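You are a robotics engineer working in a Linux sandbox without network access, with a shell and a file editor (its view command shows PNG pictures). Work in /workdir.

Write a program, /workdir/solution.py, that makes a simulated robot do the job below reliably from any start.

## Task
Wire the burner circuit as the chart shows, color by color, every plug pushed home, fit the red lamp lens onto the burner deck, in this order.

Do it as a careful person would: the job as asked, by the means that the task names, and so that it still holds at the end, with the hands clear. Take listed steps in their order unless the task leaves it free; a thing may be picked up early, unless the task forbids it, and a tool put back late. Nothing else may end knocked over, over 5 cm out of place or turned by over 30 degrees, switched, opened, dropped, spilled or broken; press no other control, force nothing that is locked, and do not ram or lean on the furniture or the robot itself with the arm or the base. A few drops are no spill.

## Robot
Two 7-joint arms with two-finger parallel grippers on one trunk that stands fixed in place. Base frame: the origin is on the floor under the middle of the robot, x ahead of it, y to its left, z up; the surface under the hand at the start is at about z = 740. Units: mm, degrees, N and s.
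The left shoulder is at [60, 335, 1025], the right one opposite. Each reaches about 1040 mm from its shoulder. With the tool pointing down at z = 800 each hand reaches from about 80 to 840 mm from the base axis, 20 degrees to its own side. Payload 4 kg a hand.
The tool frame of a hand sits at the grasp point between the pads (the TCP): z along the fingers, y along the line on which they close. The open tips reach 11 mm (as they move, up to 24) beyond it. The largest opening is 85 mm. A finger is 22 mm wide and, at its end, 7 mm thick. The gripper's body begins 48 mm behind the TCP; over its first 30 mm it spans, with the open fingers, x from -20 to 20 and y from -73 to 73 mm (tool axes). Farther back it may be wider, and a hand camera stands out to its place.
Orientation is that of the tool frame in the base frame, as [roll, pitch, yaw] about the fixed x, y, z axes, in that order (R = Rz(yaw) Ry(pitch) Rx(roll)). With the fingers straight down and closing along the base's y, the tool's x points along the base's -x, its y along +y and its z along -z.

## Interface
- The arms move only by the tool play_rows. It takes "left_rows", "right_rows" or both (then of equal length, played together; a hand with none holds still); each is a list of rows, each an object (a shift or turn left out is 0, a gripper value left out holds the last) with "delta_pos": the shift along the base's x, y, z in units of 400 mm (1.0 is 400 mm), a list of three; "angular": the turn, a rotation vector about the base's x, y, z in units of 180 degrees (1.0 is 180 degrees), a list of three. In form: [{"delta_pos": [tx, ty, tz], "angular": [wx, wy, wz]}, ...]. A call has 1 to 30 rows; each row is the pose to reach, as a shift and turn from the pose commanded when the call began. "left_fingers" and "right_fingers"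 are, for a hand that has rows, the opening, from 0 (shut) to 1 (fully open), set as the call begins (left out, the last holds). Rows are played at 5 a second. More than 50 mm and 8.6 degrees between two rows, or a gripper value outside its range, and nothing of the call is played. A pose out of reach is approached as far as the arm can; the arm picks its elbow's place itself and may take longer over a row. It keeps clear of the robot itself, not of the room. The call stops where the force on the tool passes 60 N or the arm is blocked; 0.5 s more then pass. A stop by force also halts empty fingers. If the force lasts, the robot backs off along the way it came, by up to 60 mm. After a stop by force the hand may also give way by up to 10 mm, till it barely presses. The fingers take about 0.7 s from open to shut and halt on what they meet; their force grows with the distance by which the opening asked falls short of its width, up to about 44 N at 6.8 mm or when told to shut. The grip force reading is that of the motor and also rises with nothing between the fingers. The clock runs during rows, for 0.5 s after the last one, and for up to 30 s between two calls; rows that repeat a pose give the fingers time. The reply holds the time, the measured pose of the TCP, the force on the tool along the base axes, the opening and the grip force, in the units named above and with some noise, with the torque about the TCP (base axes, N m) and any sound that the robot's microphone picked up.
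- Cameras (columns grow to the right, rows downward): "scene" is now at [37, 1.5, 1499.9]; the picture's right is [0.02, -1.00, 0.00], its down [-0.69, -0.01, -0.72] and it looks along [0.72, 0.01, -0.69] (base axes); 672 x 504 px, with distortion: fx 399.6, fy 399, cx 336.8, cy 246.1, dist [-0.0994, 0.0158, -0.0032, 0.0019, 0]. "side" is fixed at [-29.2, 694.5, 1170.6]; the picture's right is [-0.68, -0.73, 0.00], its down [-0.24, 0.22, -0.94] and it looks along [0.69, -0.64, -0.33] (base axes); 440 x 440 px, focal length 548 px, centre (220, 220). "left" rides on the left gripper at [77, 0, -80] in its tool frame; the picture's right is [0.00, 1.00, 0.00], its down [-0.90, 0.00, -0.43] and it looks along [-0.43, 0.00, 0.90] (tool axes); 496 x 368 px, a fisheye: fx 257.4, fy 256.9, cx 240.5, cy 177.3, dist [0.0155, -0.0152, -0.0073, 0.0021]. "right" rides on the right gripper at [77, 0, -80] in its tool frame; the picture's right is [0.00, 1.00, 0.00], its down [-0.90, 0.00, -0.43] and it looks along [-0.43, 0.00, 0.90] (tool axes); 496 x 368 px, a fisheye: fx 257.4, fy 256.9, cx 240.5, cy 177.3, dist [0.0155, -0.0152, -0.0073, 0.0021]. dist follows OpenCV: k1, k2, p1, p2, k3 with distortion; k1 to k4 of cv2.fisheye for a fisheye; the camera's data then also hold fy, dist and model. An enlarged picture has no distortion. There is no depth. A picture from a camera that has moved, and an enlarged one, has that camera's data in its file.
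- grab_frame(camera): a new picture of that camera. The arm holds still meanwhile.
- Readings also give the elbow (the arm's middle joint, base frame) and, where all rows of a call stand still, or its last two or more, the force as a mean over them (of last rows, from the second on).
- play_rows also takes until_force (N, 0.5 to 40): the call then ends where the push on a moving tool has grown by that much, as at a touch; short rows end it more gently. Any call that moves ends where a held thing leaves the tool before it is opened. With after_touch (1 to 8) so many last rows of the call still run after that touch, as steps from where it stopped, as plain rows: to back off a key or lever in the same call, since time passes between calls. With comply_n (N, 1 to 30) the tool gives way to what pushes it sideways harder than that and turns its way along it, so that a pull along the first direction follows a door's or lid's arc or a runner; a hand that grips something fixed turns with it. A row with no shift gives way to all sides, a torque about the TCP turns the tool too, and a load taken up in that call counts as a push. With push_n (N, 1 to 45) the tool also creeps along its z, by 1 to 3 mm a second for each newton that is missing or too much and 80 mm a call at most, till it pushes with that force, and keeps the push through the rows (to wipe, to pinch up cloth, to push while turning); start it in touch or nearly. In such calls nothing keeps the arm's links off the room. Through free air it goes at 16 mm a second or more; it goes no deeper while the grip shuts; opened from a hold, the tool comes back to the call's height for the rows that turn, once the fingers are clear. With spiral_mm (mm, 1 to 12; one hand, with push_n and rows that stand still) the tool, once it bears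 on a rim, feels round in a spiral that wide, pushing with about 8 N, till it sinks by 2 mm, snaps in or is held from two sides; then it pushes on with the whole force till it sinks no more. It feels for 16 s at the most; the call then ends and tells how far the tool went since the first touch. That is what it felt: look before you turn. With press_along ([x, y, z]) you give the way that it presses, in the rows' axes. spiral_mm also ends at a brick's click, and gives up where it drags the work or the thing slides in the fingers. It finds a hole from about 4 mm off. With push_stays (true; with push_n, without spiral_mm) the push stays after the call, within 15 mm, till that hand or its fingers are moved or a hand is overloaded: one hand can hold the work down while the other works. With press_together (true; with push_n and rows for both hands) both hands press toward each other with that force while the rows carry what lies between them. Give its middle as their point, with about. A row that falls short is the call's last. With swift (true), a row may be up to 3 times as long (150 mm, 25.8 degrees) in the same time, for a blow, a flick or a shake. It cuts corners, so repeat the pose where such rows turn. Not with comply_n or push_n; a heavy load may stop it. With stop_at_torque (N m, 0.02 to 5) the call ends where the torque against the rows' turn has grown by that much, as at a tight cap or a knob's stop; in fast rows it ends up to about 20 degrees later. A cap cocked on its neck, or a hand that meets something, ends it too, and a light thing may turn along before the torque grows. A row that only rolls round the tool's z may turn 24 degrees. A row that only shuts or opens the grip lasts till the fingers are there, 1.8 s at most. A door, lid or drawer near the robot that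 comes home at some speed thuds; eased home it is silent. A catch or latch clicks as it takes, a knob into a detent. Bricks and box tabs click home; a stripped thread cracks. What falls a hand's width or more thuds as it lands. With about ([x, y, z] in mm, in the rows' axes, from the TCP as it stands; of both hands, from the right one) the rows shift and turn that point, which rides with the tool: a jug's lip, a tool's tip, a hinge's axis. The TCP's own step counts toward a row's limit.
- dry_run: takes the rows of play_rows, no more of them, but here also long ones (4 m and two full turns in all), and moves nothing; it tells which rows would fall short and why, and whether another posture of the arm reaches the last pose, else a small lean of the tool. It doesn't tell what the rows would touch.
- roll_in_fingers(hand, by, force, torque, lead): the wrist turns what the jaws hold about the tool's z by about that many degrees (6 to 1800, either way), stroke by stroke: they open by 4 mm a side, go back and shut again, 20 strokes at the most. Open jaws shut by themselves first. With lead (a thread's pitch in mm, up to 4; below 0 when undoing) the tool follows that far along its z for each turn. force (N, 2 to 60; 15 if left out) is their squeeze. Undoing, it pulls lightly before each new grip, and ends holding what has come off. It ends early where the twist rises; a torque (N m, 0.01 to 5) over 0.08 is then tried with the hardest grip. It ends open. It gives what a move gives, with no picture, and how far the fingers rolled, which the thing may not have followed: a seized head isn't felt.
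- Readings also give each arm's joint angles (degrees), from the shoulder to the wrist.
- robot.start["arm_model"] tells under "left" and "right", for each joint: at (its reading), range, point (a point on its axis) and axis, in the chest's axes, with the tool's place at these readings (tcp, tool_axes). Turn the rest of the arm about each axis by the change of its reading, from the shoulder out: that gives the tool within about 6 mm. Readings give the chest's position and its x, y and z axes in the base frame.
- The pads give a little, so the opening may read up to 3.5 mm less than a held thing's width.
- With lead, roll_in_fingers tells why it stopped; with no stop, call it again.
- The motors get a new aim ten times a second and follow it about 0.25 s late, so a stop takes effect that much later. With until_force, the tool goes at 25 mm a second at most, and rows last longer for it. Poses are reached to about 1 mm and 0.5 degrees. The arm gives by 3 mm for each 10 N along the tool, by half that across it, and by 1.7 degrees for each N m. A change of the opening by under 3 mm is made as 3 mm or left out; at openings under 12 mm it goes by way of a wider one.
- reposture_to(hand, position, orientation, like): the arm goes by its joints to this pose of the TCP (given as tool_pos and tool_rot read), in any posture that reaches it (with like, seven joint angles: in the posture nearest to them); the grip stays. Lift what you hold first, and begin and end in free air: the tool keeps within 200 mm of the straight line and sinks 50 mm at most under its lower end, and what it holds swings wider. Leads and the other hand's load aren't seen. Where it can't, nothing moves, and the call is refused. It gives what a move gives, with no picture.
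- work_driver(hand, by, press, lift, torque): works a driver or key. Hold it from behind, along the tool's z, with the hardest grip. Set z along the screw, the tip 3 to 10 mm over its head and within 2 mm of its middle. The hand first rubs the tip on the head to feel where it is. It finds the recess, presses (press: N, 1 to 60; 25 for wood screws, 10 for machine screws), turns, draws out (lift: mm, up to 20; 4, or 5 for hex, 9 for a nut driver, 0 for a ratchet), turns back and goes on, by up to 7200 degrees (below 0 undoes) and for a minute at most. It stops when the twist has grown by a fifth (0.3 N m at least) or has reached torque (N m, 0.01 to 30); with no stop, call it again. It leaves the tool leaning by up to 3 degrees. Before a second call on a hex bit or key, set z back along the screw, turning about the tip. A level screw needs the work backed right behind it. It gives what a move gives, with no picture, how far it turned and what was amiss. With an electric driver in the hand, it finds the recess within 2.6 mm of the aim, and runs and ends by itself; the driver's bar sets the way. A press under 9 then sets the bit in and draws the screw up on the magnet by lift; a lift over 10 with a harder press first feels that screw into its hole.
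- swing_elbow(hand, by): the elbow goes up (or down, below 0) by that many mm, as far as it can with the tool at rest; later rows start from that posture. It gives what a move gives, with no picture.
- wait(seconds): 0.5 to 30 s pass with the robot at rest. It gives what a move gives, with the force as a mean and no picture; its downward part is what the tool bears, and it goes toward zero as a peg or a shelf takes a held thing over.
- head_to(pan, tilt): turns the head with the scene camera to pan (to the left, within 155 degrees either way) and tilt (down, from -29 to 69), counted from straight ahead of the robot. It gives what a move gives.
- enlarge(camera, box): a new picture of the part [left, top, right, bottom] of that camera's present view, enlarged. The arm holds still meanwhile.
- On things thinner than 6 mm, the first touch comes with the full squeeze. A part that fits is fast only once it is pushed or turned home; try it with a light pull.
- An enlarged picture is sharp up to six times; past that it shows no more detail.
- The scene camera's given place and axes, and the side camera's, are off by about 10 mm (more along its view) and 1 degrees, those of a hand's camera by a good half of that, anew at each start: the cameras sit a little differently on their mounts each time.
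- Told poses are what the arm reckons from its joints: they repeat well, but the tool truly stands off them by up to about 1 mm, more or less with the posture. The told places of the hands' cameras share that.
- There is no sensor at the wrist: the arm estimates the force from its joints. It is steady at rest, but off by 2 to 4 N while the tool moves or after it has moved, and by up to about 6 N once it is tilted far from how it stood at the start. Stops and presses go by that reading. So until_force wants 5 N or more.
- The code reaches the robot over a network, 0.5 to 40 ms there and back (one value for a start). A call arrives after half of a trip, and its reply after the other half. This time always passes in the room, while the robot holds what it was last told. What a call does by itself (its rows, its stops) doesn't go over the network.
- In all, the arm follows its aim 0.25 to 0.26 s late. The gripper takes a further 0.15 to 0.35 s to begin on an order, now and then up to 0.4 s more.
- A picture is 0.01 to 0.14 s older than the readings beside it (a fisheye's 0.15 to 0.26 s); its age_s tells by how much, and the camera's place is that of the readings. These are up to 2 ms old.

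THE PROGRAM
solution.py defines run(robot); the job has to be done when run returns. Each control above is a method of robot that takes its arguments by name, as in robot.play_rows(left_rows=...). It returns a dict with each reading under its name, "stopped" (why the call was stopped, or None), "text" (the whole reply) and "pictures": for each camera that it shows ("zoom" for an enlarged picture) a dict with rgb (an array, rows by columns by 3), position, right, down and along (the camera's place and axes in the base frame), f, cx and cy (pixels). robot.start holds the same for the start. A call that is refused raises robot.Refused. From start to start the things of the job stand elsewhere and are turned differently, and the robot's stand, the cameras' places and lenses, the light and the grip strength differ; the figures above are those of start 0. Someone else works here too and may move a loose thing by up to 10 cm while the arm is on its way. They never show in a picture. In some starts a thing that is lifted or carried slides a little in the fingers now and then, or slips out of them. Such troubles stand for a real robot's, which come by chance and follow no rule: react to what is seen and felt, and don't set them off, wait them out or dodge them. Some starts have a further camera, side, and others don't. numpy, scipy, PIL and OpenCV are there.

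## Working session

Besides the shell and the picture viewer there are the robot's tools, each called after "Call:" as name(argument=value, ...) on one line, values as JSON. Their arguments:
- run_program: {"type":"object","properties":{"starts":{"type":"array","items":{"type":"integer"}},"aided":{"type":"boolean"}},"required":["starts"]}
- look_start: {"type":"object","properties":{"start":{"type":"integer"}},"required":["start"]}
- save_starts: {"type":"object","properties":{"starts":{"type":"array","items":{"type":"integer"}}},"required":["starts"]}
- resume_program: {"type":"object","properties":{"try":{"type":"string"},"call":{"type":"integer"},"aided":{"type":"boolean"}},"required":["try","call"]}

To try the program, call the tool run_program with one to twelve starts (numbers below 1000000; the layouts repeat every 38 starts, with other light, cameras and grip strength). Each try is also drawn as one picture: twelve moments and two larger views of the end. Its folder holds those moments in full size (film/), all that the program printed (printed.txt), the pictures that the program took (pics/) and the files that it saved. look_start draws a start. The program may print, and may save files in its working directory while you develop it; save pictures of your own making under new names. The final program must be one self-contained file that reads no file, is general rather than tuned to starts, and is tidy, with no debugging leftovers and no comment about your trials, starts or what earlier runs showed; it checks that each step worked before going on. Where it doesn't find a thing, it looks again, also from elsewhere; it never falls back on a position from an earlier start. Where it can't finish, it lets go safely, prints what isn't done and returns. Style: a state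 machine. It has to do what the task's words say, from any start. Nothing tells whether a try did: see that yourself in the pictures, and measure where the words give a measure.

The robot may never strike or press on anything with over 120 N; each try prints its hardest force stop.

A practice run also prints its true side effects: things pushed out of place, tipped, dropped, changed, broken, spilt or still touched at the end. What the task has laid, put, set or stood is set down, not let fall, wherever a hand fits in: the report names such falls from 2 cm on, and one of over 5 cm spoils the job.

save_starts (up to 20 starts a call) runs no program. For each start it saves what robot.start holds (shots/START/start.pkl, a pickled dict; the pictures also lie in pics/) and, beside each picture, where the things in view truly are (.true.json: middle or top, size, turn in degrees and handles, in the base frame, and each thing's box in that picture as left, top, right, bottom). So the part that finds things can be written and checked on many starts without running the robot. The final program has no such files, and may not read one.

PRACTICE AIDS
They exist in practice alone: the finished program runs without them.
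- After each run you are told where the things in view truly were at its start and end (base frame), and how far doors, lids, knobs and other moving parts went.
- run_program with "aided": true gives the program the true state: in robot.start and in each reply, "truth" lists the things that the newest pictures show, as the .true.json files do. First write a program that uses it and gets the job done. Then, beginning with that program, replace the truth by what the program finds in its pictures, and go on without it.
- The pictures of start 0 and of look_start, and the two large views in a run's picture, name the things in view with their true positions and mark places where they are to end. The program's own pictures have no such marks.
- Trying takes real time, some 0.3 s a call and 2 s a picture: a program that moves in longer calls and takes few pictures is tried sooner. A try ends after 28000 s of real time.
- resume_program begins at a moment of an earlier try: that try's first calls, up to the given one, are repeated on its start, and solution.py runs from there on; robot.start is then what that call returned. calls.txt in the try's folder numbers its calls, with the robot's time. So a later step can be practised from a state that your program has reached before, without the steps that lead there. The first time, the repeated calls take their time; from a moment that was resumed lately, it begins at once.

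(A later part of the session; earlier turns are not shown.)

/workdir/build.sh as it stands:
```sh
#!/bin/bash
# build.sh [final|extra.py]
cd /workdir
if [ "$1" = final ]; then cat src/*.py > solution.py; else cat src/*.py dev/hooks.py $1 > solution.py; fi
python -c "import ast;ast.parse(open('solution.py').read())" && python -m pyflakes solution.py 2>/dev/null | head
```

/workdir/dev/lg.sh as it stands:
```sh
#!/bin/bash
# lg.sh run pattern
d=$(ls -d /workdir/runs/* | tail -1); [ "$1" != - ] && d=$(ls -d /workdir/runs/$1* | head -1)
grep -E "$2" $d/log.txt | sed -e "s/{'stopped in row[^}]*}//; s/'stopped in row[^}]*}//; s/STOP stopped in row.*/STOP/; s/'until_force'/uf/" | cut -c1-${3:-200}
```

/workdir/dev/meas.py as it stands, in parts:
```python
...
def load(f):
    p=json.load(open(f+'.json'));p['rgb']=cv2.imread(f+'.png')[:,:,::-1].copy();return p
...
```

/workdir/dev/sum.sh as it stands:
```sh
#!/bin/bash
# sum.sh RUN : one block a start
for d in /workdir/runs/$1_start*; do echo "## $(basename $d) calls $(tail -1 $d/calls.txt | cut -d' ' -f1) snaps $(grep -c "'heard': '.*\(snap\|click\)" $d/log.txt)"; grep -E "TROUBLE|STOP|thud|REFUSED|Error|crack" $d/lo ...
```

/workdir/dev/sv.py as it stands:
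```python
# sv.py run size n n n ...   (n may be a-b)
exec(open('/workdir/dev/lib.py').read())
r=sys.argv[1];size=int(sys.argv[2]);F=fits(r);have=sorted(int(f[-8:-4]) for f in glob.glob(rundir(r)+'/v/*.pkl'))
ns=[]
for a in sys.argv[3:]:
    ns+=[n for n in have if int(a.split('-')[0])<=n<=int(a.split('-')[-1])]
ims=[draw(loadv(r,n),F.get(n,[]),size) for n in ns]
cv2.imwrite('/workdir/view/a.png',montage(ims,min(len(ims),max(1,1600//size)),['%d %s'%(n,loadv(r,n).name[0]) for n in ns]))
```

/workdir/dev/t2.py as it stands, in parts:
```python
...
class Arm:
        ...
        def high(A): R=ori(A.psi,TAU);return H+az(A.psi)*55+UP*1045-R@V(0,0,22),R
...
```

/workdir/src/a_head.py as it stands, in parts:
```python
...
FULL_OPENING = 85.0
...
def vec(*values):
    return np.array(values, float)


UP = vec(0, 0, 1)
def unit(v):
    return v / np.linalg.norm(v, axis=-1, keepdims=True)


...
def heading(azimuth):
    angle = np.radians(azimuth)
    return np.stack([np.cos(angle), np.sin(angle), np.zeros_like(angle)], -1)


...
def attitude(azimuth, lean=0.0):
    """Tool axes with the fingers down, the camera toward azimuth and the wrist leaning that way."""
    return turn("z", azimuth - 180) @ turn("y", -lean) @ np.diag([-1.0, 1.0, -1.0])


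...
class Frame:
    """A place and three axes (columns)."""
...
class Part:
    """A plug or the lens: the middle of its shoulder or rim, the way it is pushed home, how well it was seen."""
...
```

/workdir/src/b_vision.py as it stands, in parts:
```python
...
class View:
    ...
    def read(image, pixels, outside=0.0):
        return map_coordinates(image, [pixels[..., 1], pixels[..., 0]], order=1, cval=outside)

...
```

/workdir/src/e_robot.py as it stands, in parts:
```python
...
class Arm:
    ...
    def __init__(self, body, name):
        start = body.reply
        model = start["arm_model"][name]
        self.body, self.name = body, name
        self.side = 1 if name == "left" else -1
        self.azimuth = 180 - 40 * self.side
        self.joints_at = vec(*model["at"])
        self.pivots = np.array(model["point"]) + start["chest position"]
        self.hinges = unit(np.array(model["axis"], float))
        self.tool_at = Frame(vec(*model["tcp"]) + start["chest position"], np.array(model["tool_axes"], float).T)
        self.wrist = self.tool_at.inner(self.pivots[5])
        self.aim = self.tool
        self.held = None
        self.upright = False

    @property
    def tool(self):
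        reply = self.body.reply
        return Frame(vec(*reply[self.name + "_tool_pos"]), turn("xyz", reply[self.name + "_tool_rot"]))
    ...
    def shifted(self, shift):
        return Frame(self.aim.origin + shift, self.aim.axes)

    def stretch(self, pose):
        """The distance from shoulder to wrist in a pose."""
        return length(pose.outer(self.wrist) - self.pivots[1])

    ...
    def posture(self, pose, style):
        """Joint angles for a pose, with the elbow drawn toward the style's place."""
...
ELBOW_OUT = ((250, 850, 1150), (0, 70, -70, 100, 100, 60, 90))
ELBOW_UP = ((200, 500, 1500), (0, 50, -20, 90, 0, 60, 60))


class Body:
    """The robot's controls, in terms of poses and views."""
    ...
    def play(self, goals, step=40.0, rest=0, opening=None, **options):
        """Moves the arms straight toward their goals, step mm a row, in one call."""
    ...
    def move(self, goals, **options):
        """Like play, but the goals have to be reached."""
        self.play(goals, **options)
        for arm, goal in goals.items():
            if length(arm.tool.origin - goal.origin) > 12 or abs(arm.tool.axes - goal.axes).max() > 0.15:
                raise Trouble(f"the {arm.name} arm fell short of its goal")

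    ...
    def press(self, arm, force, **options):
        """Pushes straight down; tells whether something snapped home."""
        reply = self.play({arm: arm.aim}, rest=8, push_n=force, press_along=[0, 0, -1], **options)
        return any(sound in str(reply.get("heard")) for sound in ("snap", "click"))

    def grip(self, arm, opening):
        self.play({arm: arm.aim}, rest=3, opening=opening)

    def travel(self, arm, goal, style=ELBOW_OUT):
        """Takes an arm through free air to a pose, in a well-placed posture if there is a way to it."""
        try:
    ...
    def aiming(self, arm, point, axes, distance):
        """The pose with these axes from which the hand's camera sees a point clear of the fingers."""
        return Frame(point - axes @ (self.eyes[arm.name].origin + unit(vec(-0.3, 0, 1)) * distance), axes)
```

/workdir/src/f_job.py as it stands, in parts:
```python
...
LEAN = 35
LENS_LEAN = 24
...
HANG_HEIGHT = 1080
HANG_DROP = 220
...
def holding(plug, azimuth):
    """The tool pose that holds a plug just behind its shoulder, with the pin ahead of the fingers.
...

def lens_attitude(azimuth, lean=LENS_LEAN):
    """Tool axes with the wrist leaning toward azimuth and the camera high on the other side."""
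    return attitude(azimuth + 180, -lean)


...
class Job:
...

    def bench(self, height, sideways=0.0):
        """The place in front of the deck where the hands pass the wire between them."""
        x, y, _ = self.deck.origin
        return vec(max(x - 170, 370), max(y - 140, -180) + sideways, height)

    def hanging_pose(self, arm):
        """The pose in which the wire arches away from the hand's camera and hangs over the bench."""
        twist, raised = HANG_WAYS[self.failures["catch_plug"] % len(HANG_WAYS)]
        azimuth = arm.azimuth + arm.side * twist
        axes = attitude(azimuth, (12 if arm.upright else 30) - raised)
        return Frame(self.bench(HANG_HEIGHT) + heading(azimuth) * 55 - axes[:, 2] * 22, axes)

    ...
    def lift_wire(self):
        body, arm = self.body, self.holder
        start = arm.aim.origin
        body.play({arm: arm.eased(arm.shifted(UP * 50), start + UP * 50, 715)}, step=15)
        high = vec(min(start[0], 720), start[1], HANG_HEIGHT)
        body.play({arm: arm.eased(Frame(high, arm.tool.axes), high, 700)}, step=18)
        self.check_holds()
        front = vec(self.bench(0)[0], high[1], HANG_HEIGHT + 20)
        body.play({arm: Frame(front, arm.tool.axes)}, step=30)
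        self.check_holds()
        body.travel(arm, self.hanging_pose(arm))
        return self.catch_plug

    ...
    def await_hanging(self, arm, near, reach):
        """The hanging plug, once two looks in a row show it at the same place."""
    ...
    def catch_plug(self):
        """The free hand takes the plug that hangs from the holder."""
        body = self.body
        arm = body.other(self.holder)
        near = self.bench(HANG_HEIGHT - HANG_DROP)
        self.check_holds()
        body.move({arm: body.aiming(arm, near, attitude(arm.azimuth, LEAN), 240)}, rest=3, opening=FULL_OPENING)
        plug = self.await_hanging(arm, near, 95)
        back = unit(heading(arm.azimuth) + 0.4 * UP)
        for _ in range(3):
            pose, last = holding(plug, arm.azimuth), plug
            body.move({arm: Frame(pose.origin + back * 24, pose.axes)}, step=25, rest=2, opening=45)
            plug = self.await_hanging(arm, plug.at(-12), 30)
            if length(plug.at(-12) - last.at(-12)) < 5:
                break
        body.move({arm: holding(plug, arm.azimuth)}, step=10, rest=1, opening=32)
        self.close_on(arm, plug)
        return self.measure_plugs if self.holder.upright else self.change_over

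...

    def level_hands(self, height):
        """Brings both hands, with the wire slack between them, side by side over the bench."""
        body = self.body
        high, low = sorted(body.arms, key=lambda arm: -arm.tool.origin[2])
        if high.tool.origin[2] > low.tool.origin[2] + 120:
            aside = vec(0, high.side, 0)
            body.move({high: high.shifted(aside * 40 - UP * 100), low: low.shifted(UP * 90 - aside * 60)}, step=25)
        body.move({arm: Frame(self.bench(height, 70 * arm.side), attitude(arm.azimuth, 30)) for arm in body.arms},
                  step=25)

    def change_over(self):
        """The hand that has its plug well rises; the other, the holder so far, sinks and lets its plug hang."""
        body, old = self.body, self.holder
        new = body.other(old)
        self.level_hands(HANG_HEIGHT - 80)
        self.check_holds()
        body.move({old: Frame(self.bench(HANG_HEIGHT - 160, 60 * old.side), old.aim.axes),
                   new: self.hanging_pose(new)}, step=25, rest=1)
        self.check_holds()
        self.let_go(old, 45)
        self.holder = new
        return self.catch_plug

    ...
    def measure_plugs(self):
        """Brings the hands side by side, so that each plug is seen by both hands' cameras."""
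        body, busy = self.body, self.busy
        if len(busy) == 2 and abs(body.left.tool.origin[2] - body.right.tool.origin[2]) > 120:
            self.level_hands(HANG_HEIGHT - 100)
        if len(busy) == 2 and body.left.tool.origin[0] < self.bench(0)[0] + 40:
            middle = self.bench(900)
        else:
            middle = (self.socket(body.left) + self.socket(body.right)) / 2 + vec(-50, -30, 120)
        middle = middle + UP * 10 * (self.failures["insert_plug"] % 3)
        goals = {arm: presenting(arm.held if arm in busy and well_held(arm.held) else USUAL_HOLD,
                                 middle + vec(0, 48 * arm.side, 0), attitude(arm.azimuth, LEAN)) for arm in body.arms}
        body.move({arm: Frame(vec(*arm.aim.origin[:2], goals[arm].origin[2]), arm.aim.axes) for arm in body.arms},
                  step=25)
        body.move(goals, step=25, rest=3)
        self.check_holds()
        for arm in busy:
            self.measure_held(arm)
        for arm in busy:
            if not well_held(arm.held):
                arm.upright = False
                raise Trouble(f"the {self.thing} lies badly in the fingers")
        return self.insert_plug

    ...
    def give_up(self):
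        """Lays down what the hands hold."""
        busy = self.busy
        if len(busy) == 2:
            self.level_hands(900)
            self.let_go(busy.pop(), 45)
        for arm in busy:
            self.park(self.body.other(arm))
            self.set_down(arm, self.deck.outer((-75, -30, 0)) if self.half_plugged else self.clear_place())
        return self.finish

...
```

View /workdir/view/a.png

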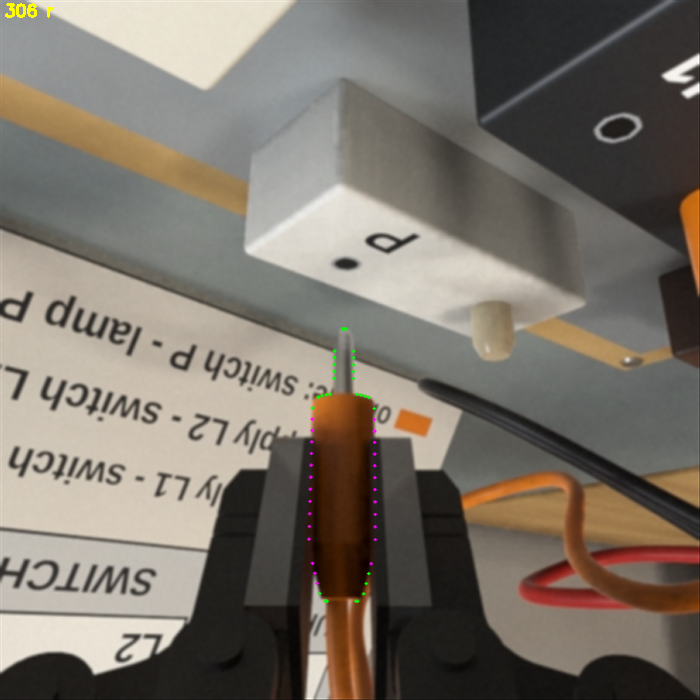

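Call:
resume_program(try="023_start7", call=307, aided=true)

```text
start 7: the program ran to its end; ended at 422 s after 8 calls; force stops 0; side effects: none; picture: runs/024_start7/film.png
truly, at the start (base frame, mm): black wire middle [703.0, 424.0, 743.0]; black bullet plug middle [727.0, 336.0, 745.0], turned -152.0 degrees; black bullet plug middle [766.0, 357.0, 745.0], turned 33.0 degrees; red wire middle [610.0, 475.0, 744.0]; red bullet plug middle [642.0, 397.0, 746.0], turned -176.0 degrees; red bullet plug middle [671.0, 404.0, 745.0], turned -151.0 degrees; orange wire middle [553.0, 460.0, 744.0]; orange bullet plug middle [540.0, 365.0, 745.0], turned 5.0 degrees; orange bullet plug middle [583.0, 378.0, 745.0], turned -175.0 degrees; yellow wire middle [701.0, -284.0, 743.0]; yellow bullet plug middle [675.0, -196.0, 745.0], turned 6.0 degrees; yellow bullet plug middle [719.0, -194.0, 745.0], turned 6.0 degrees; blue wire middle [498.0, -196.0, 743.0]; blue bullet plug middle [525.0, -109.0, 745.0], turned 133.0 degrees; blue bullet plug middle [562.0, -131.0, 745.0], turned -20.0 degrees; burner deck middle [648.0, 95.0, 764.0], turned -90.0 degrees
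truly, at the end (base frame, mm): black wire middle [692.0, 200.0, 804.0]; black bullet plug middle [674.0, 245.0, 787.0], turned -175.0 degrees; black bullet plug middle [648.0, 181.0, 791.0], turned 111.0 degrees; red wire middle [641.0, 180.0, 809.0]; red bullet plug middle [628.0, 245.0, 787.0], turned -162.0 degrees; red bullet plug middle [578.0, 123.0, 767.0], turned 38.0 degrees; orange wire middle [729.0, 168.0, 785.0]; orange bullet plug middle [644.0, 169.0, 794.0], turned -76.0 degrees; orange bullet plug middle [728.0, 92.0, 765.0], turned 97.0 degrees; yellow wire middle [701.0, -284.0, 743.0]; yellow bullet plug middle [675.0, -196.0, 745.0], turned 6.0 degrees; yellow bullet plug middle [719.0, -194.0, 745.0], turned 6.0 degrees; blue wire middle [498.0, -196.0, 743.0]; blue bullet plug middle [525.0, -109.0, 745.0], turned 133.0 degrees; blue bullet plug middle [562.0, -131.0, 745.0], turned -20.0 degrees; burner deck middle [648.0, 95.0, 764.0], turned -90.0 degrees
7 [697.3 118.2 821.2] [-2. -2.  7.] None None [-0.1 -0.1 -0. ]
18 [697.7 118.5 820.8] [-2. -3. 18.] None None [ 0.2 -0.3 -0. ]
28 [699.1 119.9 819.8] [ 0. -1. 28.] None None [ 0.4 -0.7  0. ]
37 [701.5 121.7 815.8] [-1. -2.  1.] None stopped in row 10 (right hand): the arm was blocked; the commanded pose is now the measured one [ 0.  -0.3 -0. ]
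2 [704.  123.6 816. ] [-1. -1.  2.] None None [ 0.1 -0.4 -0.1]
open [704.6 123.7 814.2] [ 0. -1. -1.] None None [ 0.1 -0.3  0. ]
[('orange bullet plug', [644.0, 169.0, 794.0], 61), ('orange bullet plug', [728.0, 92.0, 765.0], 59)]
```

```bash
cd /workdir && cp -r src src_v3 && python - <<'EOF'
import re
p='src/e_robot.py'; s=open(p).read()
s=s.replace('''        self.held = None
        self.upright = False

    @property
    def tool''','''        self.held = None
        self.upright = False
        self.push = 0

    @property
    def tool''')
s=s.replace('''        """Pushes straight down; tells whether something snapped home."""
        reply = self.play({arm: arm.aim}, rest=8, push_n=force, press_along=[0, 0, -1], **options)
        return''','''        """Pushes straight down; tells whether something snapped home.

        Under a firm push a leaning hand creeps sideways, the way its fingers point. The rows make up for that.
        """
        firm = max(force - 9, 0)
        goal = arm.shifted(arm.aim.axes[:, 2] * [1, 1, 0] * CREEP * (arm.push - firm))
        reply = self.play({arm: goal}, rest=8, push_n=force, press_along=[0, 0, -1], **options)
        arm.push = 0 if reply["stopped"] else firm
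        return''')
s=s.replace('''ELBOW_UP = ((200, 500, 1500), (0, 50, -20, 90, 0, 60, 60))
''','''ELBOW_UP = ((200, 500, 1500), (0, 50, -20, 90, 0, 60, 60))
CREEP = 0.2
''')
open(p,'w').write(s)
p='src/f_job.py'; s=open(p).read()
s=s.replace('''def lens_attitude(azimuth, lean=LENS_LEAN):''','''def catching_azimuth(arm, plug):
    """The azimuth, nearest to the arm's own, from which it takes a hanging plug without folding up."""
    azimuths = arm.azimuth - arm.side * np.arange(0, 51, 5)
    return next((azimuth for azimuth in azimuths if arm.stretch(holding(plug, azimuth)) > 285), azimuths[-1])


def lens_attitude(azimuth, lean=LENS_LEAN):''')
s=s.replace('''        body.move({arm: body.aiming(arm, near, attitude(arm.azimuth, LEAN), 240)}, rest=3, opening=FULL_OPENING)
        plug = self.await_hanging(arm, near, 95)
        back = unit(heading(arm.azimuth) + 0.4 * UP)
        for _ in range(3):
            pose, last = holding(plug, arm.azimuth), plug
''','''        axes = attitude(catching_azimuth(arm, Part(near, -UP)), LEAN)
        body.move({arm: body.aiming(arm, near, axes, 240)}, rest=3, opening=FULL_OPENING)
        plug = self.await_hanging(arm, near, 95)
        azimuth = catching_azimuth(arm, plug)
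        back = unit(heading(azimuth) + 0.4 * UP)
        for _ in range(3):
            pose, last = holding(plug, azimuth), plug
''')
s=s.replace('''body.move({arm: holding(plug, arm.azimuth)}, step=10, rest=1, opening=32)''','''body.move({arm: holding(plug, azimuth)}, step=10, rest=1, opening=32)''')
open(p,'w').write(s)
EOF
cat > dev/b2.py <<'EOF'
exec(open('/workdir/dev/lib.py').read())
st=pickle.load(open('/workdir/shots/9/start.pkl','rb'))
class R: start=st
b=Body(R)
print(st['arm_model']['right']['range'])
rng=np.random.default_rng(0)
for x,y,z in ((370,-95,860),(378,-95,860),(428,-180,860),(428,-95,860),(478,-180,860),(478,-145,860),(478,-45,860)):
  for arm in b.arms:
    az0=catching_azimuth(arm,Part(vec(x,y,z),-UP)); P=b.aiming(arm,vec(x,y,z),attitude(az0,LEAN),240)
    S=[];Q=[];A=[]
    for k in range(40):
        p=Part(vec(x,y,z-9)+rng.uniform(-1,1,3)*vec(40,40,25),unit(-UP+np.tan(np.radians(rng.uniform(0,22)))*heading(rng.uniform(0,360))))
        az=catching_azimuth(arm,p);h=holding(p,az);h=Frame(h.origin+24*unit(heading(az)+.4*UP),h.axes)
        S.append(arm.stretch(h));A.append(az);Q.append(arm.posture(h,ELBOW_OUT))
    Q=np.array(Q)
    print((x,y,z),arm.name,'az0',az0,'aim stretch %d'%arm.stretch(P),arm.posture(P,ELBOW_OUT).round(),'min stretch %d'%min(S),'az',min(A),max(A),'\n     ',Q.min(0).round(),Q.max(0).round())
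EOF
python dev/b2.py
```

```text
[[-175.0, 175.0], [-126.0, 126.0], [-175.0, 175.0], [2.0, 145.0], [-175.0, 175.0], [-117.0, 117.0], [-175.0, 175.0]]
(370, -95, 860) left az0 140 aim stretch 360 [  4.  38. -93. 123.  80.  64.  86.] min stretch 269 az 105 140 
      [-16.  48. -92. 108.  78.  44.  59.] [ 31.  76. -72. 140. 143.  99. 101.]
(370, -95, 860) right az0 255 aim stretch 328 [ -54.   68. -122.  129.   58.   64.  170.] min stretch 204 az 220 270 
      [ -59.   48. -109.  134.   68.  -35.   14.] [  3.  77. -68. 151. 256.  83. 192.]
(378, -95, 860) left az0 140 aim stretch 363 [  3.  39. -93. 122.  81.  64.  87.] min stretch 291 az 140 140 
      [ -2.  46. -89. 113.  90.  58.  54.] [ 38.  67. -67. 135. 127.  90.  94.]
(378, -95, 860) right az0 250 aim stretch 318 [ -53.   67. -123.  130.   61.   64.  161.] min stretch 256 az 225 270 
      [ -65.   49. -107.  133.   69.  -33.   14.] [-25.  78. -72. 141. 247.  65. 195.]
(428, -180, 860) left az0 140 aim stretch 445 [ 15.  46. -83. 106.  84.  67.  95.] min stretch 378 az 140 140 
      [  3.  56. -84.  90.  84.  53.  69.] [ 35.  71. -70. 119. 129.  81. 104.]
(428, -180, 860) right az0 235 aim stretch 316 [ -62.   73. -129.  131.   65.   73.  154.] min stretch 259 az 220 270 
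      [ -72.   52. -113.  128.   68.  -46.    9.] [-39.  79. -72. 141. 258.  76. 203.]
(428, -95, 860) left az0 140 aim stretch 382 [ -1.  45. -94. 118.  84.  66.  94.] min stretch 266 az 100 140 
      [-12.  55. -89. 107.  88.  55.  56.] [ 29.  72. -73. 140. 141.  96. 120.]
(428, -95, 860) right az0 225 aim stretch 293 [ -44.   58. -123.  135.   76.   68.  119.] min stretch 269 az 220 255 
      [ -57.   52. -107.  125.   80.   -5.   52.] [ -2.  78. -74. 139. 202.  88. 156.]
(478, -180, 860) left az0 140 aim stretch 467 [ 11.  50. -85. 102.  86.  67. 103.] min stretch 374 az 140 140 
      [ -4.  60. -84.  82.  86.  48.  73.] [ 33.  74. -72. 120. 130.  92. 117.]
(478, -180, 860) right az0 220 aim stretch 311 [ -55.   67. -125.  132.   75.   74.  131.] min stretch 272 az 220 260 
      [ -68.   53. -111.  123.   76.   -4.   69.] [-24.  78. -68. 139. 192.  81. 187.]
(478, -145, 860) left az0 140 aim stretch 441 [  5.  50. -88. 107.  86.  67. 102.] min stretch 360 az 140 140 
      [  0.  59. -85.  91.  84.  58.  76.] [ 28.  74. -74. 123. 138.  91. 113.]
(478, -145, 860) right az0 220 aim stretch 312 [ -49.   64. -122.  131.   78.   72.  125.] min stretch 269 az 220 255 
      [ -62.   50. -106.  118.   76.   -3.  105.] [-29.  79. -65. 139. 171.  76. 163.]
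(478, -45, 860) left az0 140 aim stretch 376 [ -13.   51. -100.  119.   86.   67.  104.] min stretch 271 az 140 140 
      [-21.  58. -93. 103.  81.  53.  73.] [ 16.  75. -78. 139. 140.  91. 120.]
(478, -45, 860) right az0 220 aim stretch 335 [ -31.   55. -111.  127.   83.   69.  111.] min stretch 272 az 220 255 
      [ -47.   59. -100.  115.   89.   38.   84.] [ -3.  76. -85. 139. 135.  82. 153.]
```

```bash
cd /workdir && dev/lg.sh 023_start9 "== |fit_part|TROUBLE" 150 | head -40; dev/lg.sh 021_start8 "== |TROUBLE" 150 | head -14
```

```text
== survey black after #0
== calibrate black after #5
== find_wire black after #32
== inspect_wire black after #41
== grasp_wire black after #44
   > fit_part 0.1s [47] [726.4 258.7 745.2] tilt 89.4 az 310 s1.00 err[-1.6 -0.3  0.2] truetilt 90
== lift_wire black after #50
== catch_plug black after #54
   > fit_part 0.3s [56, 57] [ 447.4 -172.9  839.2] tilt 7.0 az 94 s0.93 err[ 0.4  0.1 -0.8] truetilt 8
   > fit_part 0.3s [59, 60] [ 447.4 -172.8  839.4] tilt 7.3 az 92 s0.86 err[ 0.4  0.2 -0.6] truetilt 8
   > fit_part 0.3s [62, 63] [ 447.2 -172.6  840. ] tilt 7.0 az 90 s0.84 err[ 0.2  0.4 -0. ] truetilt 8
   > fit_part 0.3s [65, 66] [ 447.3 -172.7  840. ] tilt 7.0 az 91 s0.84 err[ 0.3  0.3 -0. ] truetilt 8
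== change_over black after #68
== catch_plug black after #73
   > fit_part 0.3s [75, 76] [ 411.1 -174.2  872.1] tilt 8.7 az 120 s0.78 err[0.1 0.8 0.1] truetilt 9
   > fit_part 0.3s [78, 79] [ 411.  -174.1  872.4] tilt 9.1 az 120 s0.71 err[-0.   0.9  0.4] truetilt 9
   > fit_part 0.4s [81, 82] [ 411.  -174.   872.6] tilt 9.2 az 121 s0.69 err[-0.   1.   0.6] truetilt 9
   > fit_part 0.3s [84, 85] [ 410.9 -174.1  872.5] tilt 9.2 az 121 s0.69 err[-0.1  0.9  0.5] truetilt 9
== measure_plugs black after #87
   > fit_part 0.4s [92, 93] [ 428.1 -132.1  909.8] tilt 0.4 az 69 s0.79 err[0.1 0.9 0.8] truetilt 0
   > fit_part 0.4s [94, 95] [ 430.5 -225.   909. ] tilt 0.7 az 197 s0.92 err[ 0.5  1.  -0. ] truetilt 1
== insert_plug black after #95
   > fit_part 0.2s [98] [622.8  95.2 814.4] tilt 0.2 az 86 s0.85 err[-0.2  1.2  0.4] truetilt 0
== insert_plug black after #108
   > fit_part 0.1s [112] [597.4  32.1 818.8] tilt 0.2 az 55 s0.82 err[ 0.4  1.1 -0.2] truetilt 0
== check_work red after #120
== find_wire red after #127
== inspect_wire red after #138
== grasp_wire red after #141
   > fit_part 0.1s [144] [417.6 112.8 745.1] tilt 89.5 az 276 s1.00 err[-1.4  0.8  0.1] truetilt 90
== lift_wire red after #147
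== catch_plug red after #151
   > fit_part 0.4s [153, 154] [ 401.7 -200.1  860.1] tilt 20.6 az 327 s0.66 err[0.7 0.9 0.1] truetilt 20
   > fit_part 0.4s [156, 157] [ 401.6 -200.1  860.3] tilt 20.4 az 327 s0.64 err[0.6 0.9 0.3] truetilt 20
!! TROUBLE catch_plug the right arm fell short of its goal
== recover red after #158
== hang_wire red after #158
== catch_plug red after #161
   > fit_part 0.4s [163, 164] [ 400.8 -201.2  843.5] tilt 20.8 az 338 s0.64 err[ 0.8  0.8 -0.5] truetilt 21
   > fit_part 0.3s [166, 167] [ 400.9 -201.1  843.6] tilt 20.7 az 337 s0.57 err[ 0.9  0.9 -0.4] truetilt 21
== survey black after #0
== calibrate black after #5
== find_wire black after #32
== inspect_wire black after #41
== lift_wire black after #44
== catch_plug black after #53
== change_over black after #67
== catch_plug black after #72
== measure_plugs black after #86
== insert_plug black after #94
== insert_plug black after #105
== check_wires red after #118
== find_wire red after #125
== inspect_wire red after #136
```

```bash
cd /workdir && python dev/sv.py 023_start9 400 56-57 62-63 75-76 81-82
```

```text
(no output)
```

View /workdir/view/a.png

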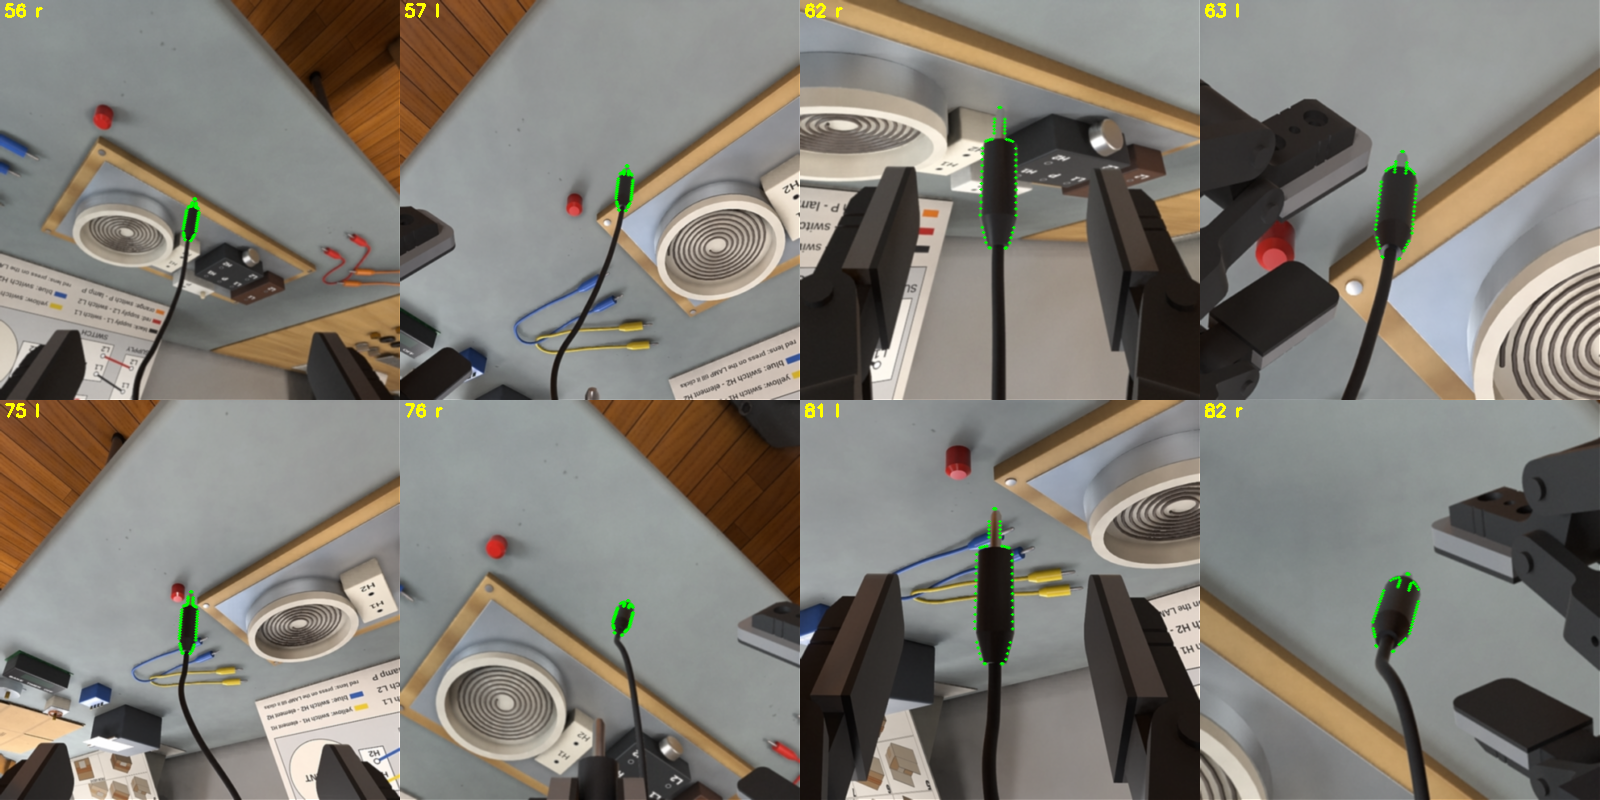

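```bash
cd /workdir && python - <<'EOF'
p='src/f_job.py'; s=open(p).read()
def rep(a,b,n=1):
    global s
    assert s.count(a)==n,(a,s.count(a))
    s=s.replace(a,b)
rep('np.arange(0, 51, 5)','np.arange(0, 31, 5)')
rep('arm.stretch(holding(plug, azimuth)) > 285','arm.stretch(holding(plug, azimuth)) > 280')
rep('''    def bench(self, height, sideways=0.0):
        """The place in front of the deck where the hands pass the wire between them."""
        x, y, _ = self.deck.origin
        return vec(max(x - 170, 370), max(y - 140, -180) + sideways, height)
''','''    def bench(self, arm, height):
        """The place in front of the deck, on an arm's side, where the hands pass the wire between them."""
        x, y, _ = self.deck.origin
        return vec(max(x - 170, 370), np.clip(y + 140 * arm.side, -180, 180), height)
''')
rep('Frame(self.bench(HANG_HEIGHT) + heading','Frame(self.bench(arm, HANG_HEIGHT) + heading')
rep('front = vec(self.bench(0)[0], high[1], HANG_HEIGHT + 20)','front = vec(self.bench(arm, 0)[0], high[1], HANG_HEIGHT + 20)')
rep('near = self.bench(HANG_HEIGHT - HANG_DROP)','near = self.bench(self.holder, HANG_HEIGHT - HANG_DROP)')
rep('''    def level_hands(self, height):
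        """Brings both hands, with the wire slack between them, side by side over the bench."""''','''    def level_hands(self, middle):
        """Brings both hands, with the wire slack between them, to either side of a place."""''')
rep('''        body.move({arm: Frame(self.bench(height, 70 * arm.side), attitude(arm.azimuth, 30)) for arm in body.arms},
                  step=25)''','''        body.move({arm: Frame(middle + vec(0, 70 * arm.side, 0), attitude(arm.azimuth, 30)) for arm in body.arms},
                  step=25)''')
rep('self.level_hands(HANG_HEIGHT - 80)','self.level_hands(self.bench(new, HANG_HEIGHT - 80))')
rep('Frame(self.bench(HANG_HEIGHT - 160, 60 * old.side), old.aim.axes)','Frame(self.bench(new, HANG_HEIGHT - 160) + vec(0, 60 * old.side, 0), old.aim.axes)')
rep('''        body, busy = self.body, self.busy
        if len(busy) == 2 and abs(body.left.tool.origin[2] - body.right.tool.origin[2]) > 120:
            self.level_hands(HANG_HEIGHT - 100)
        if len(busy) == 2 and body.left.tool.origin[0] < self.bench(0)[0] + 40:
            middle = self.bench(900)
        else:
''','''        body, busy = self.body, self.busy
        middle = self.bench(body.right, 900)
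        if len(busy) == 2 and abs(body.left.tool.origin[2] - body.right.tool.origin[2]) > 120:
            self.level_hands(middle + UP * 80)
        if len(busy) == 1 or body.left.tool.origin[0] > middle[0] + 40:
''')
rep('self.level_hands(900)','self.level_hands(self.bench(self.body.right, 900))')
open(p,'w').write(s)
EOF
grep -n "bench(" src/f_job.py; sed -i 's/for x,y,z in .*/for x,y,z in ((370,180,860),(428,85,860),(478,35,860),(370,-95,860),(478,-45,860)):/' dev/b2.py; python dev/b2.py | grep -A1 -E "^\((370, 180|428, 85|478, 35), 860\) right|^\((370, -95|478, -45), 860\) left"; ./build.sh
```

```text
147:    def bench(self, arm, height):
157:        return Frame(self.bench(arm, HANG_HEIGHT) + heading(azimuth) * 55 - axes[:, 2] * 22, axes)
378:        front = vec(self.bench(arm, 0)[0], high[1], HANG_HEIGHT + 20)
412:        near = self.bench(self.holder, HANG_HEIGHT - HANG_DROP)
452:        self.level_hands(self.bench(new, HANG_HEIGHT - 80))
454:        body.move({old: Frame(self.bench(new, HANG_HEIGHT - 160) + vec(0, 60 * old.side, 0), old.aim.axes),
512:        middle = self.bench(body.right, 900)
786:            self.level_hands(self.bench(self.body.right, 900))
(370, 180, 860) right az0 220 aim stretch 426 [ 21.  39. -80. 110.  80.  65.  88.] min stretch 332 az 220 220 
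      [  5.  48. -84.  91.  85.  51.  47.] [ 43.  67. -65. 128. 128.  96. 100.]
--
(428, 85, 860) right az0 220 aim stretch 376 [ -3.  45. -96. 120.  84.  66.  94.] min stretch 286 az 220 220 
      [-14.  53. -91. 111.  87.  52.  59.] [ 24.  73. -76. 136. 131.  84. 100.]
--
(478, 35, 860) right az0 220 aim stretch 372 [ -15.   51. -102.  120.   85.   68.  104.] min stretch 269 az 220 240 
      [-21.  57. -93. 107.  91.  51.  72.] [ 16.  71. -78. 139. 127.  94. 116.]
(370, -95, 860) left az0 140 aim stretch 360 [  4.  38. -93. 123.  80.  64.  86.] min stretch 222 az 110 140 
      [ -3.  49. -88. 111.  85.  58.  60.] [ 38.  68. -68. 148. 143.  97.  94.]
--
(478, -45, 860) left az0 140 aim stretch 376 [ -13.   51. -100.  119.   86.   67.  104.] min stretch 269 az 110 140 
      [-26.  59. -91. 102.  88.  46.  76.] [ 16.  75. -79. 139. 133.  88. 115.]
```

Call:
run_program(starts=[7,31,36,18], aided=true)

```text
start 7: the program ran to its end; ended at 790 s after 569 calls; force stops 0; side effects: none; picture: runs/025_start7/film.png
truly, at the start (base frame, mm): black wire middle [703.0, 424.0, 743.0]; black bullet plug middle [727.0, 336.0, 745.0], turned -152.0 degrees; black bullet plug middle [766.0, 357.0, 745.0], turned 33.0 degrees; red wire middle [610.0, 475.0, 744.0]; red bullet plug middle [642.0, 397.0, 746.0], turned -176.0 degrees; red bullet plug middle [671.0, 404.0, 745.0], turned -151.0 degrees; orange wire middle [553.0, 460.0, 744.0]; orange bullet plug middle [540.0, 365.0, 745.0], turned 5.0 degrees; orange bullet plug middle [583.0, 378.0, 745.0], turned -175.0 degrees; yellow wire middle [701.0, -284.0, 743.0]; yellow bullet plug middle [675.0, -196.0, 745.0], turned 6.0 degrees; yellow bullet plug middle [719.0, -194.0, 745.0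], turned 6.0 degrees; blue wire middle [498.0, -196.0, 743.0]; blue bullet plug middle [525.0, -109.0, 745.0], turned 133.0 degrees; blue bullet plug middle [562.0, -131.0, 745.0], turned -20.0 degrees; burner deck middle [648.0, 95.0, 764.0], turned -90.0 degrees
truly, at the end (base frame, mm): black wire middle [694.0, 203.0, 803.0]; black bullet plug middle [674.0, 245.0, 787.0], turned -169.0 degrees; black bullet plug middle [648.0, 181.0, 791.0], turned 107.0 degrees; red wire middle [661.0, 210.0, 814.0]; red bullet plug middle [628.0, 245.0, 787.0], turned -151.0 degrees; red bullet plug middle [614.0, 181.0, 791.0], turned 107.0 degrees; orange wire middle [704.0, 169.0, 806.0]; orange bullet plug middle [648.0, 153.0, 791.0], turned -116.0 degrees; orange bullet plug middle [707.0, 127.0, 787.0], turned 110.0 degrees; yellow wire middle [701.0, 106.0, 820.0]; yellow bullet plug middle [669.0, 67.0, 787.0], turned -2.0 degrees; yellow bullet plug middle [648.0, 125.0, 791.0], turned 108.0 degrees; blue wire middle [667.0, 111.0, 828.0]; blue bullet plug middle [635.0, 67.0, 787.0], turned -5.0 degrees; blue bullet plug middle [614.0, 125.0, 791.0], turned 104.0 degrees; burner deck middle [648.0, 95.0, 764.0], turned -90.0 degrees

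start 31: the program ran to its end; ended at 405 s after 328 calls; force stops 0; side effects: zone red lead a on the floor; picture: runs/025_start31/film.png
truly, at the start (base frame, mm): black wire middle [594.0, 422.0, 743.0]; black bullet plug middle [545.0, 345.0, 745.0], turned 153.0 degrees; black bullet plug middle [586.0, 331.0, 745.0], turned -15.0 degrees; red wire middle [424.0, 400.0, 743.0]; red bullet plug middle [438.0, 310.0, 745.0], turned -161.0 degrees; red bullet plug middle [479.0, 327.0, 745.0], turned 32.0 degrees; orange wire middle [315.0, 303.0, 743.0]; orange bullet plug middle [345.0, 217.0, 745.0], turned 40.0 degrees; orange bullet plug middle [382.0, 242.0, 745.0], turned 36.0 degrees; yellow wire middle [618.0, -267.0, 743.0]; yellow bullet plug middle [598.0, -177.0, 745.0], turned 2.0 degrees; yellow bullet plug middle [642.0, -178.0, 745.0], turned 3.0 degrees; blue wire middle [367.0, -298.0, 743.0]; blue bullet plug middle [368.0, -206.0, 745.0], turned 149.0 degrees; blue bullet plug middle [411.0, -218.0, 745.0], turned -4.0 degrees; burner deck middle [498.0, 45.0, 764.0], turned -90.0 degrees
truly, at the end (base frame, mm): black wire middle [548.0, 150.0, 812.0]; black bullet plug middle [524.0, 195.0, 787.0], turned -171.0 degrees; black bullet plug middle [498.0, 131.0, 791.0], turned 111.0 degrees; red wire middle [235.0, 131.0, 23.0]; red bullet plug middle [185.0, 199.0, 13.0], turned -157.0 degrees; red bullet plug middle [217.0, 40.0, 52.0], turned 169.0 degrees; orange wire middle [315.0, 303.0, 743.0]; orange bullet plug middle [345.0, 217.0, 745.0], turned 40.0 degrees; orange bullet plug middle [382.0, 242.0, 745.0], turned 36.0 degrees; yellow wire middle [618.0, -267.0, 743.0]; yellow bullet plug middle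 [598.0, -177.0, 745.0], turned 2.0 degrees; yellow bullet plug middle [642.0, -178.0, 745.0], turned 3.0 degrees; blue wire middle [367.0, -298.0, 743.0]; blue bullet plug middle [368.0, -206.0, 745.0], turned 164.0 degrees; blue bullet plug middle [411.0, -218.0, 745.0], turned -4.0 degrees; burner deck middle [498.0, 45.0, 764.0], turned -90.0 degrees
the left arm fell short of its goal
the left arm fell short of its goal
the left arm fell short of its goal
the left arm fell short of its goal
the left arm fell short of its goal
the left arm fell short of its goal
the left arm fell short of its goal
the left arm fell short of its goal
the left arm fell short of its goal
the left arm fell short of its goal
the left arm fell short of its goal
the left arm fell short of its goal
the left arm fell short of its goal
the left arm fell short of its goal
the left arm fell short of its goal
not done: the red wire from supply L2 to switch L2
not done: the orange wire from switch P to lamp P
not done: the yellow wire from switch H1 to element H1
not done: the blue wire from switch H2 to element H2
not done: the red lens on the lamp

start 36: the program ran to its end; ended at 881 s after 632 calls; force stops 0; side effects: none; picture: runs/025_start36/film.png
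truly, at the start (base frame, mm): black wire middle [755.0, 227.0, 743.0]; black bullet plug middle [699.0, 154.0, 745.0], turned 150.0 degrees; black bullet plug middle [739.0, 137.0, 745.0], turned -19.0 degrees; red wire middle [632.0, 254.0, 743.0]; red bullet plug middle [595.0, 171.0, 745.0], turned 166.0 degrees; red bullet plug middle [638.0, 163.0, 745.0], turned -1.0 degrees; orange wire middle [490.0, 113.0, 743.0]; orange bullet plug middle [441.0, 36.0, 745.0], turned -12.0 degrees; orange bullet plug middle [482.0, 22.0, 745.0], turned -16.0 degrees; yellow wire middle [766.0, -446.0, 743.0]; yellow bullet plug middle [802.0, -362.0, 745.0], turned -33.0 degrees; yellow bullet plug middle [837.0, -388.0, 745.0], turned -33.0 degrees; blue wire middle [629.0, -461.0, 743.0]; blue bullet plug middle [627.0, -370.0, 745.0], turned 151.0 degrees; blue bullet plug middle [670.0, -380.0, 745.0], turned -2.0 degrees; burner deck middle [648.0, -105.0, 764.0], turned -90.0 degrees
truly, at the end (base frame, mm): black wire middle [693.0, 1.0, 802.0]; black bullet plug middle [674.0, 45.0, 787.0], turned -176.0 degrees; black bullet plug middle [648.0, -19.0, 791.0], turned 111.0 degrees; red wire middle [660.0, 10.0, 813.0]; red bullet plug middle [628.0, 45.0, 787.0], turned -161.0 degrees; red bullet plug middle [614.0, -19.0, 791.0], turned 110.0 degrees; orange wire middle [703.0, -28.0, 800.0]; orange bullet plug middle [648.0, -47.0, 791.0], turned -115.0 degrees; orange bullet plug middle [707.0, -73.0, 787.0], turned 111.0 degrees; yellow wire middle [699.0, -97.0, 809.0]; yellow bullet plug middle [669.0, -133.0, 787.0], turned -8.0 degrees; yellow bullet plug middle [648.0, -75.0, 791.0], turned 112.0 degrees; blue wire middle [667.0, -88.0, 827.0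]; blue bullet plug middle [635.0, -133.0, 787.0], turned -9.0 degrees; blue bullet plug middle [614.0, -75.0, 791.0], turned 105.0 degrees; burner deck middle [648.0, -105.0, 764.0], turned -90.0 degrees
the lens did not go home
the lens lies badly in the fingers

start 18: the program ran to its end; ended at 648 s after 484 calls; force stops 0; side effects: none; picture: runs/025_start18/film.png
truly, at the start (base frame, mm): black wire middle [652.0, 431.0, 743.0]; black bullet plug middle [626.0, 343.0, 745.0], turned 172.0 degrees; black bullet plug middle [670.0, 342.0, 745.0], turned 3.0 degrees; red wire middle [588.0, 370.0, 743.0]; red bullet plug middle [540.0, 292.0, 745.0], turned 158.0 degrees; red bullet plug middle [582.0, 279.0, 745.0], turned -8.0 degrees; orange wire middle [412.0, 381.0, 743.0]; orange bullet plug middle [418.0, 290.0, 745.0], turned 24.0 degrees; orange bullet plug middle [460.0, 303.0, 745.0], turned 21.0 degrees; yellow wire middle [777.0, -286.0, 743.0]; yellow bullet plug middle [748.0, -199.0, 745.0], turned 8.0 degrees; yellow bullet plug middle [792.0, -196.0, 745.0], turned 8.0 degrees; blue wire middle [573.0, -268.0, 743.0]; blue bullet plug middle [561.0, -178.0, 745.0], turned 157.0 degrees; blue bullet plug middle [605.0, -183.0, 745.0], turned 5.0 degrees; burner deck middle [598.0, 45.0, 764.0], turned -90.0 degrees
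truly, at the end (base frame, mm): black wire middle [623.0, 183.0, 868.0]; black bullet plug middle [598.0, 131.0, 791.0], turned 173.0 degrees; black bullet plug middle [624.0, 195.0, 787.0], turned -177.0 degrees; red wire middle [602.0, 141.0, 840.0]; red bullet plug middle [578.0, 195.0, 787.0], turned -162.0 degrees; red bullet plug middle [564.0, 132.0, 791.0], turned 110.0 degrees; orange wire middle [657.0, 121.0, 817.0]; orange bullet plug middle [598.0, 104.0, 791.0], turned -116.0 degrees; orange bullet plug middle [657.0, 77.0, 787.0], turned 109.0 degrees; yellow wire middle [651.0, 58.0, 824.0]; yellow bullet plug middle [619.0, 17.0, 787.0], turned 3.0 degrees; yellow bullet plug middle [598.0, 75.0, 791.0], turned 101.0 degrees; blue wire middle [489.0, -117.0, 759.0]; blue bullet plug middle [423.0, -172.0, 750.0], turned -112.0 degrees; blue bullet plug middle [420.0, -63.0, 747.0], turned 164.0 degrees; burner deck middle [598.0, 45.0, 764.0], turned -90.0 degrees
the left arm fell short of its goal
the right arm fell short of its goal
the right arm fell short of its goal
the right arm fell short of its goal
the right arm fell short of its goal
the right arm fell short of its goal
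the right arm fell short of its goal
the right arm fell short of its goal
the right arm fell short of its goal
the right arm fell short of its goal
the right arm fell short of its goal
the right arm fell short of its goal
the right arm fell short of its goal
the right arm fell short of its goal
the right arm fell short of its goal
not done: the blue wire from switch H2 to element H2
not done: the red lens on the lamp
```

```bash
cd /workdir; dev/sum.sh 025 170 8; grep -n -m1 TROUBLE runs/025_start31/log.txt; awk '/TROUBLE/{exit} {print}' runs/025_start31/log.txt | tail -32 | cut -c1-260
```

```text
## 025_start18 calls 483 snaps 8
432:  #436 REFUSED reposture_to was refused: it found no way there; nothing moved
452:!! TROUBLE change_over the left arm fell short of its goal
456:!! TROUBLE change_over the right arm fell short of its goal
460:!! TROUBLE change_over the right arm fell short of its goal
464:!! TROUBLE change_over the right arm fell short of its goal
468:!! TROUBLE change_over the right arm fell short of its goal
472:!! TROUBLE change_over the right arm fell short of its goal
476:!! TROUBLE change_over the right arm fell short of its goal
## 025_start31 calls 326 snaps 2
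46:  #54 REFUSED reposture_to was refused: it found no way there; nothing moved
149:  #156 REFUSED reposture_to was refused: it found no way there; nothing moved
196:!! TROUBLE insert_plug the left arm fell short of its goal
206:!! TROUBLE insert_plug the left arm fell short of its goal
216:!! TROUBLE insert_plug the left arm fell short of its goal
226:!! TROUBLE insert_plug the left arm fell short of its goal
236:!! TROUBLE insert_plug the left arm fell short of its goal
246:!! TROUBLE insert_plug the left arm fell short of its goal
## 025_start36 calls 632 snaps 11
555:!! TROUBLE fit_lens the lens did not go home
568:!! TROUBLE fit_lens the lens lies badly in the fingers
## 025_start7 calls 569 snaps 11
196:!! TROUBLE insert_plug the left arm fell short of its goal
  #170 241s play R[368.1 160.4 865.6] F[-2. -1. -0.] w32.0   
  #171 243s play R[368.3 160.1 864.7] F[-2. -1. -0.] w10.8   
== change_over red after #171
  #172 244s play L[318.9 262.1 998.9] F[-0. -0.  0.] w10.8 R[368.1 100.1 955.6] F[-3. -2. -4.] w10.8   
  #173 248s play L[370.  -25.4 999.7] F[ 0. -1.  2.] w10.8 R[ 369.4 -165.9 1000. ] F[-2. -2. -1.] w10.8   
  #174 250s play L[370.2 -35.3 919.6] F[-1.  1.  2.] w10.8 R[ 324.2 -133.1 1102. ] F[-0. -1. -2.] w10.8   
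  #175 252s play L[370.3 -35.4 919.7] F[-1.  1.  2.] w45.2   
  #176 253s play L[312.7  12.4 963.5] F[-0.  0.  0.] w45.2   
== catch_plug red after #176
  #177 255s play L[308.9 -44.6 987.3] F[0. 1. 0.] w85.2   
   > hanging_plug 0.2s [178, 179] [369.5 -82.7 853.6] tilt 16.8 az 146 s1.00 err[-0.5  0.3 -2.4] truetilt 15
   > fit_part 0.3s [178, 179] [369.7 -82.9 854.4] tilt 15.8 az 147 s0.90 err[-0.3  0.1 -1.6] truetilt 15
  #180 256s wait R[ 324.4 -133.4 1101.8] F[-0.  1. -2.] w10.8   
   > hanging_plug 0.2s [181, 182] [370.2 -82.4 851.9] tilt 13.7 az 144 s1.00 err[ 0.2  0.6 -4.1] truetilt 15
   > fit_part 0.3s [181, 182] [369.6 -82.7 854.7] tilt 15.4 az 147 s0.76 err[-0.4  0.3 -1.3] truetilt 15
  #183 259s play L[347.2 -62.5 887.1] F[-1.  1.  1.] w45.2   
   > hanging_plug 0.1s [184, 185] [368.7 -82.1 854.2] tilt 16.6 az 147 s1.00 err[-0.3 -0.1 -1.8] truetilt 16
   > fit_part 0.3s [184, 185] [368.5 -82.3 854.4] tilt 15.7 az 147 s0.72 err[-0.5 -0.3 -1.6] truetilt 16
  #186 260s wait R[ 324.4 -133.4 1101.8] F[-0.  0. -2.] w10.8   
   > hanging_plug 0.1s [187, 188] [368.5 -82.3 855.4] tilt 17.2 az 148 s1.00 err[-0.5 -0.3 -0.6] truetilt 16
   > fit_part 0.4s [187, 188] [368.5 -82.2 854.4] tilt 15.7 az 147 s0.71 err[-0.5 -0.2 -1.6] truetilt 16
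  #189 262s play L[363.3 -77.4 878. ] F[-1.  2.  1.] w32.5   
  #190 264s play L[363.2 -77.2 878.1] F[-1.  2.  1.] w10.8   
== measure_plugs red after #190
  #191 266s play L[363.1 -17.1 968.4] F[0. 0. 0.] w10.8 R[ 324.2 -173.8 1001.7] F[-2. -2. -1.] w10.8   
  #192 267s play L[369.8 -25.2 979.8] F[-1.  1. -1.] w10.8 R[ 370.3 -164.9  980.4] F[-2. -2. -2.] w10.8   
  #193 268s play L[369.5 -24.8 929.7] F[-0.  2.  2.] w10.8 R[ 369.9 -165.2  930.2] F[-2. -2. -0.] w10.8   
  #194 271s play L[359.6 -38.6 930.5] F[1. 2. 1.] w10.8 R[ 362.8 -149.7  931.2] F[-1. -0. -2.] w10.8   
   > fit_part 0.3s [195, 196] [369.8 -47.  909.7] tilt 0.3 az 176 s1.00 err[-0.2  0.  -1.3] truetilt 0
   > fit_part 0.3s [197, 198] [ 370.6 -142.7  909.8] tilt 0.5 az 218 s0.97 err[-0.4  0.3 -1.2] truetilt 1
== insert_plug red after #198
  #199 276s play L[410.7 114.7 928.3] F[-1.  0.  1.] w10.8 R[418.9 -12.8 923.2] F[-2. -1. -3.] w10.8  {'left hand out of reach, approached as fa': 'row 8 (row 8: joint 4, 7 at its end (1 is at the shoulder); short by 2'} 
```

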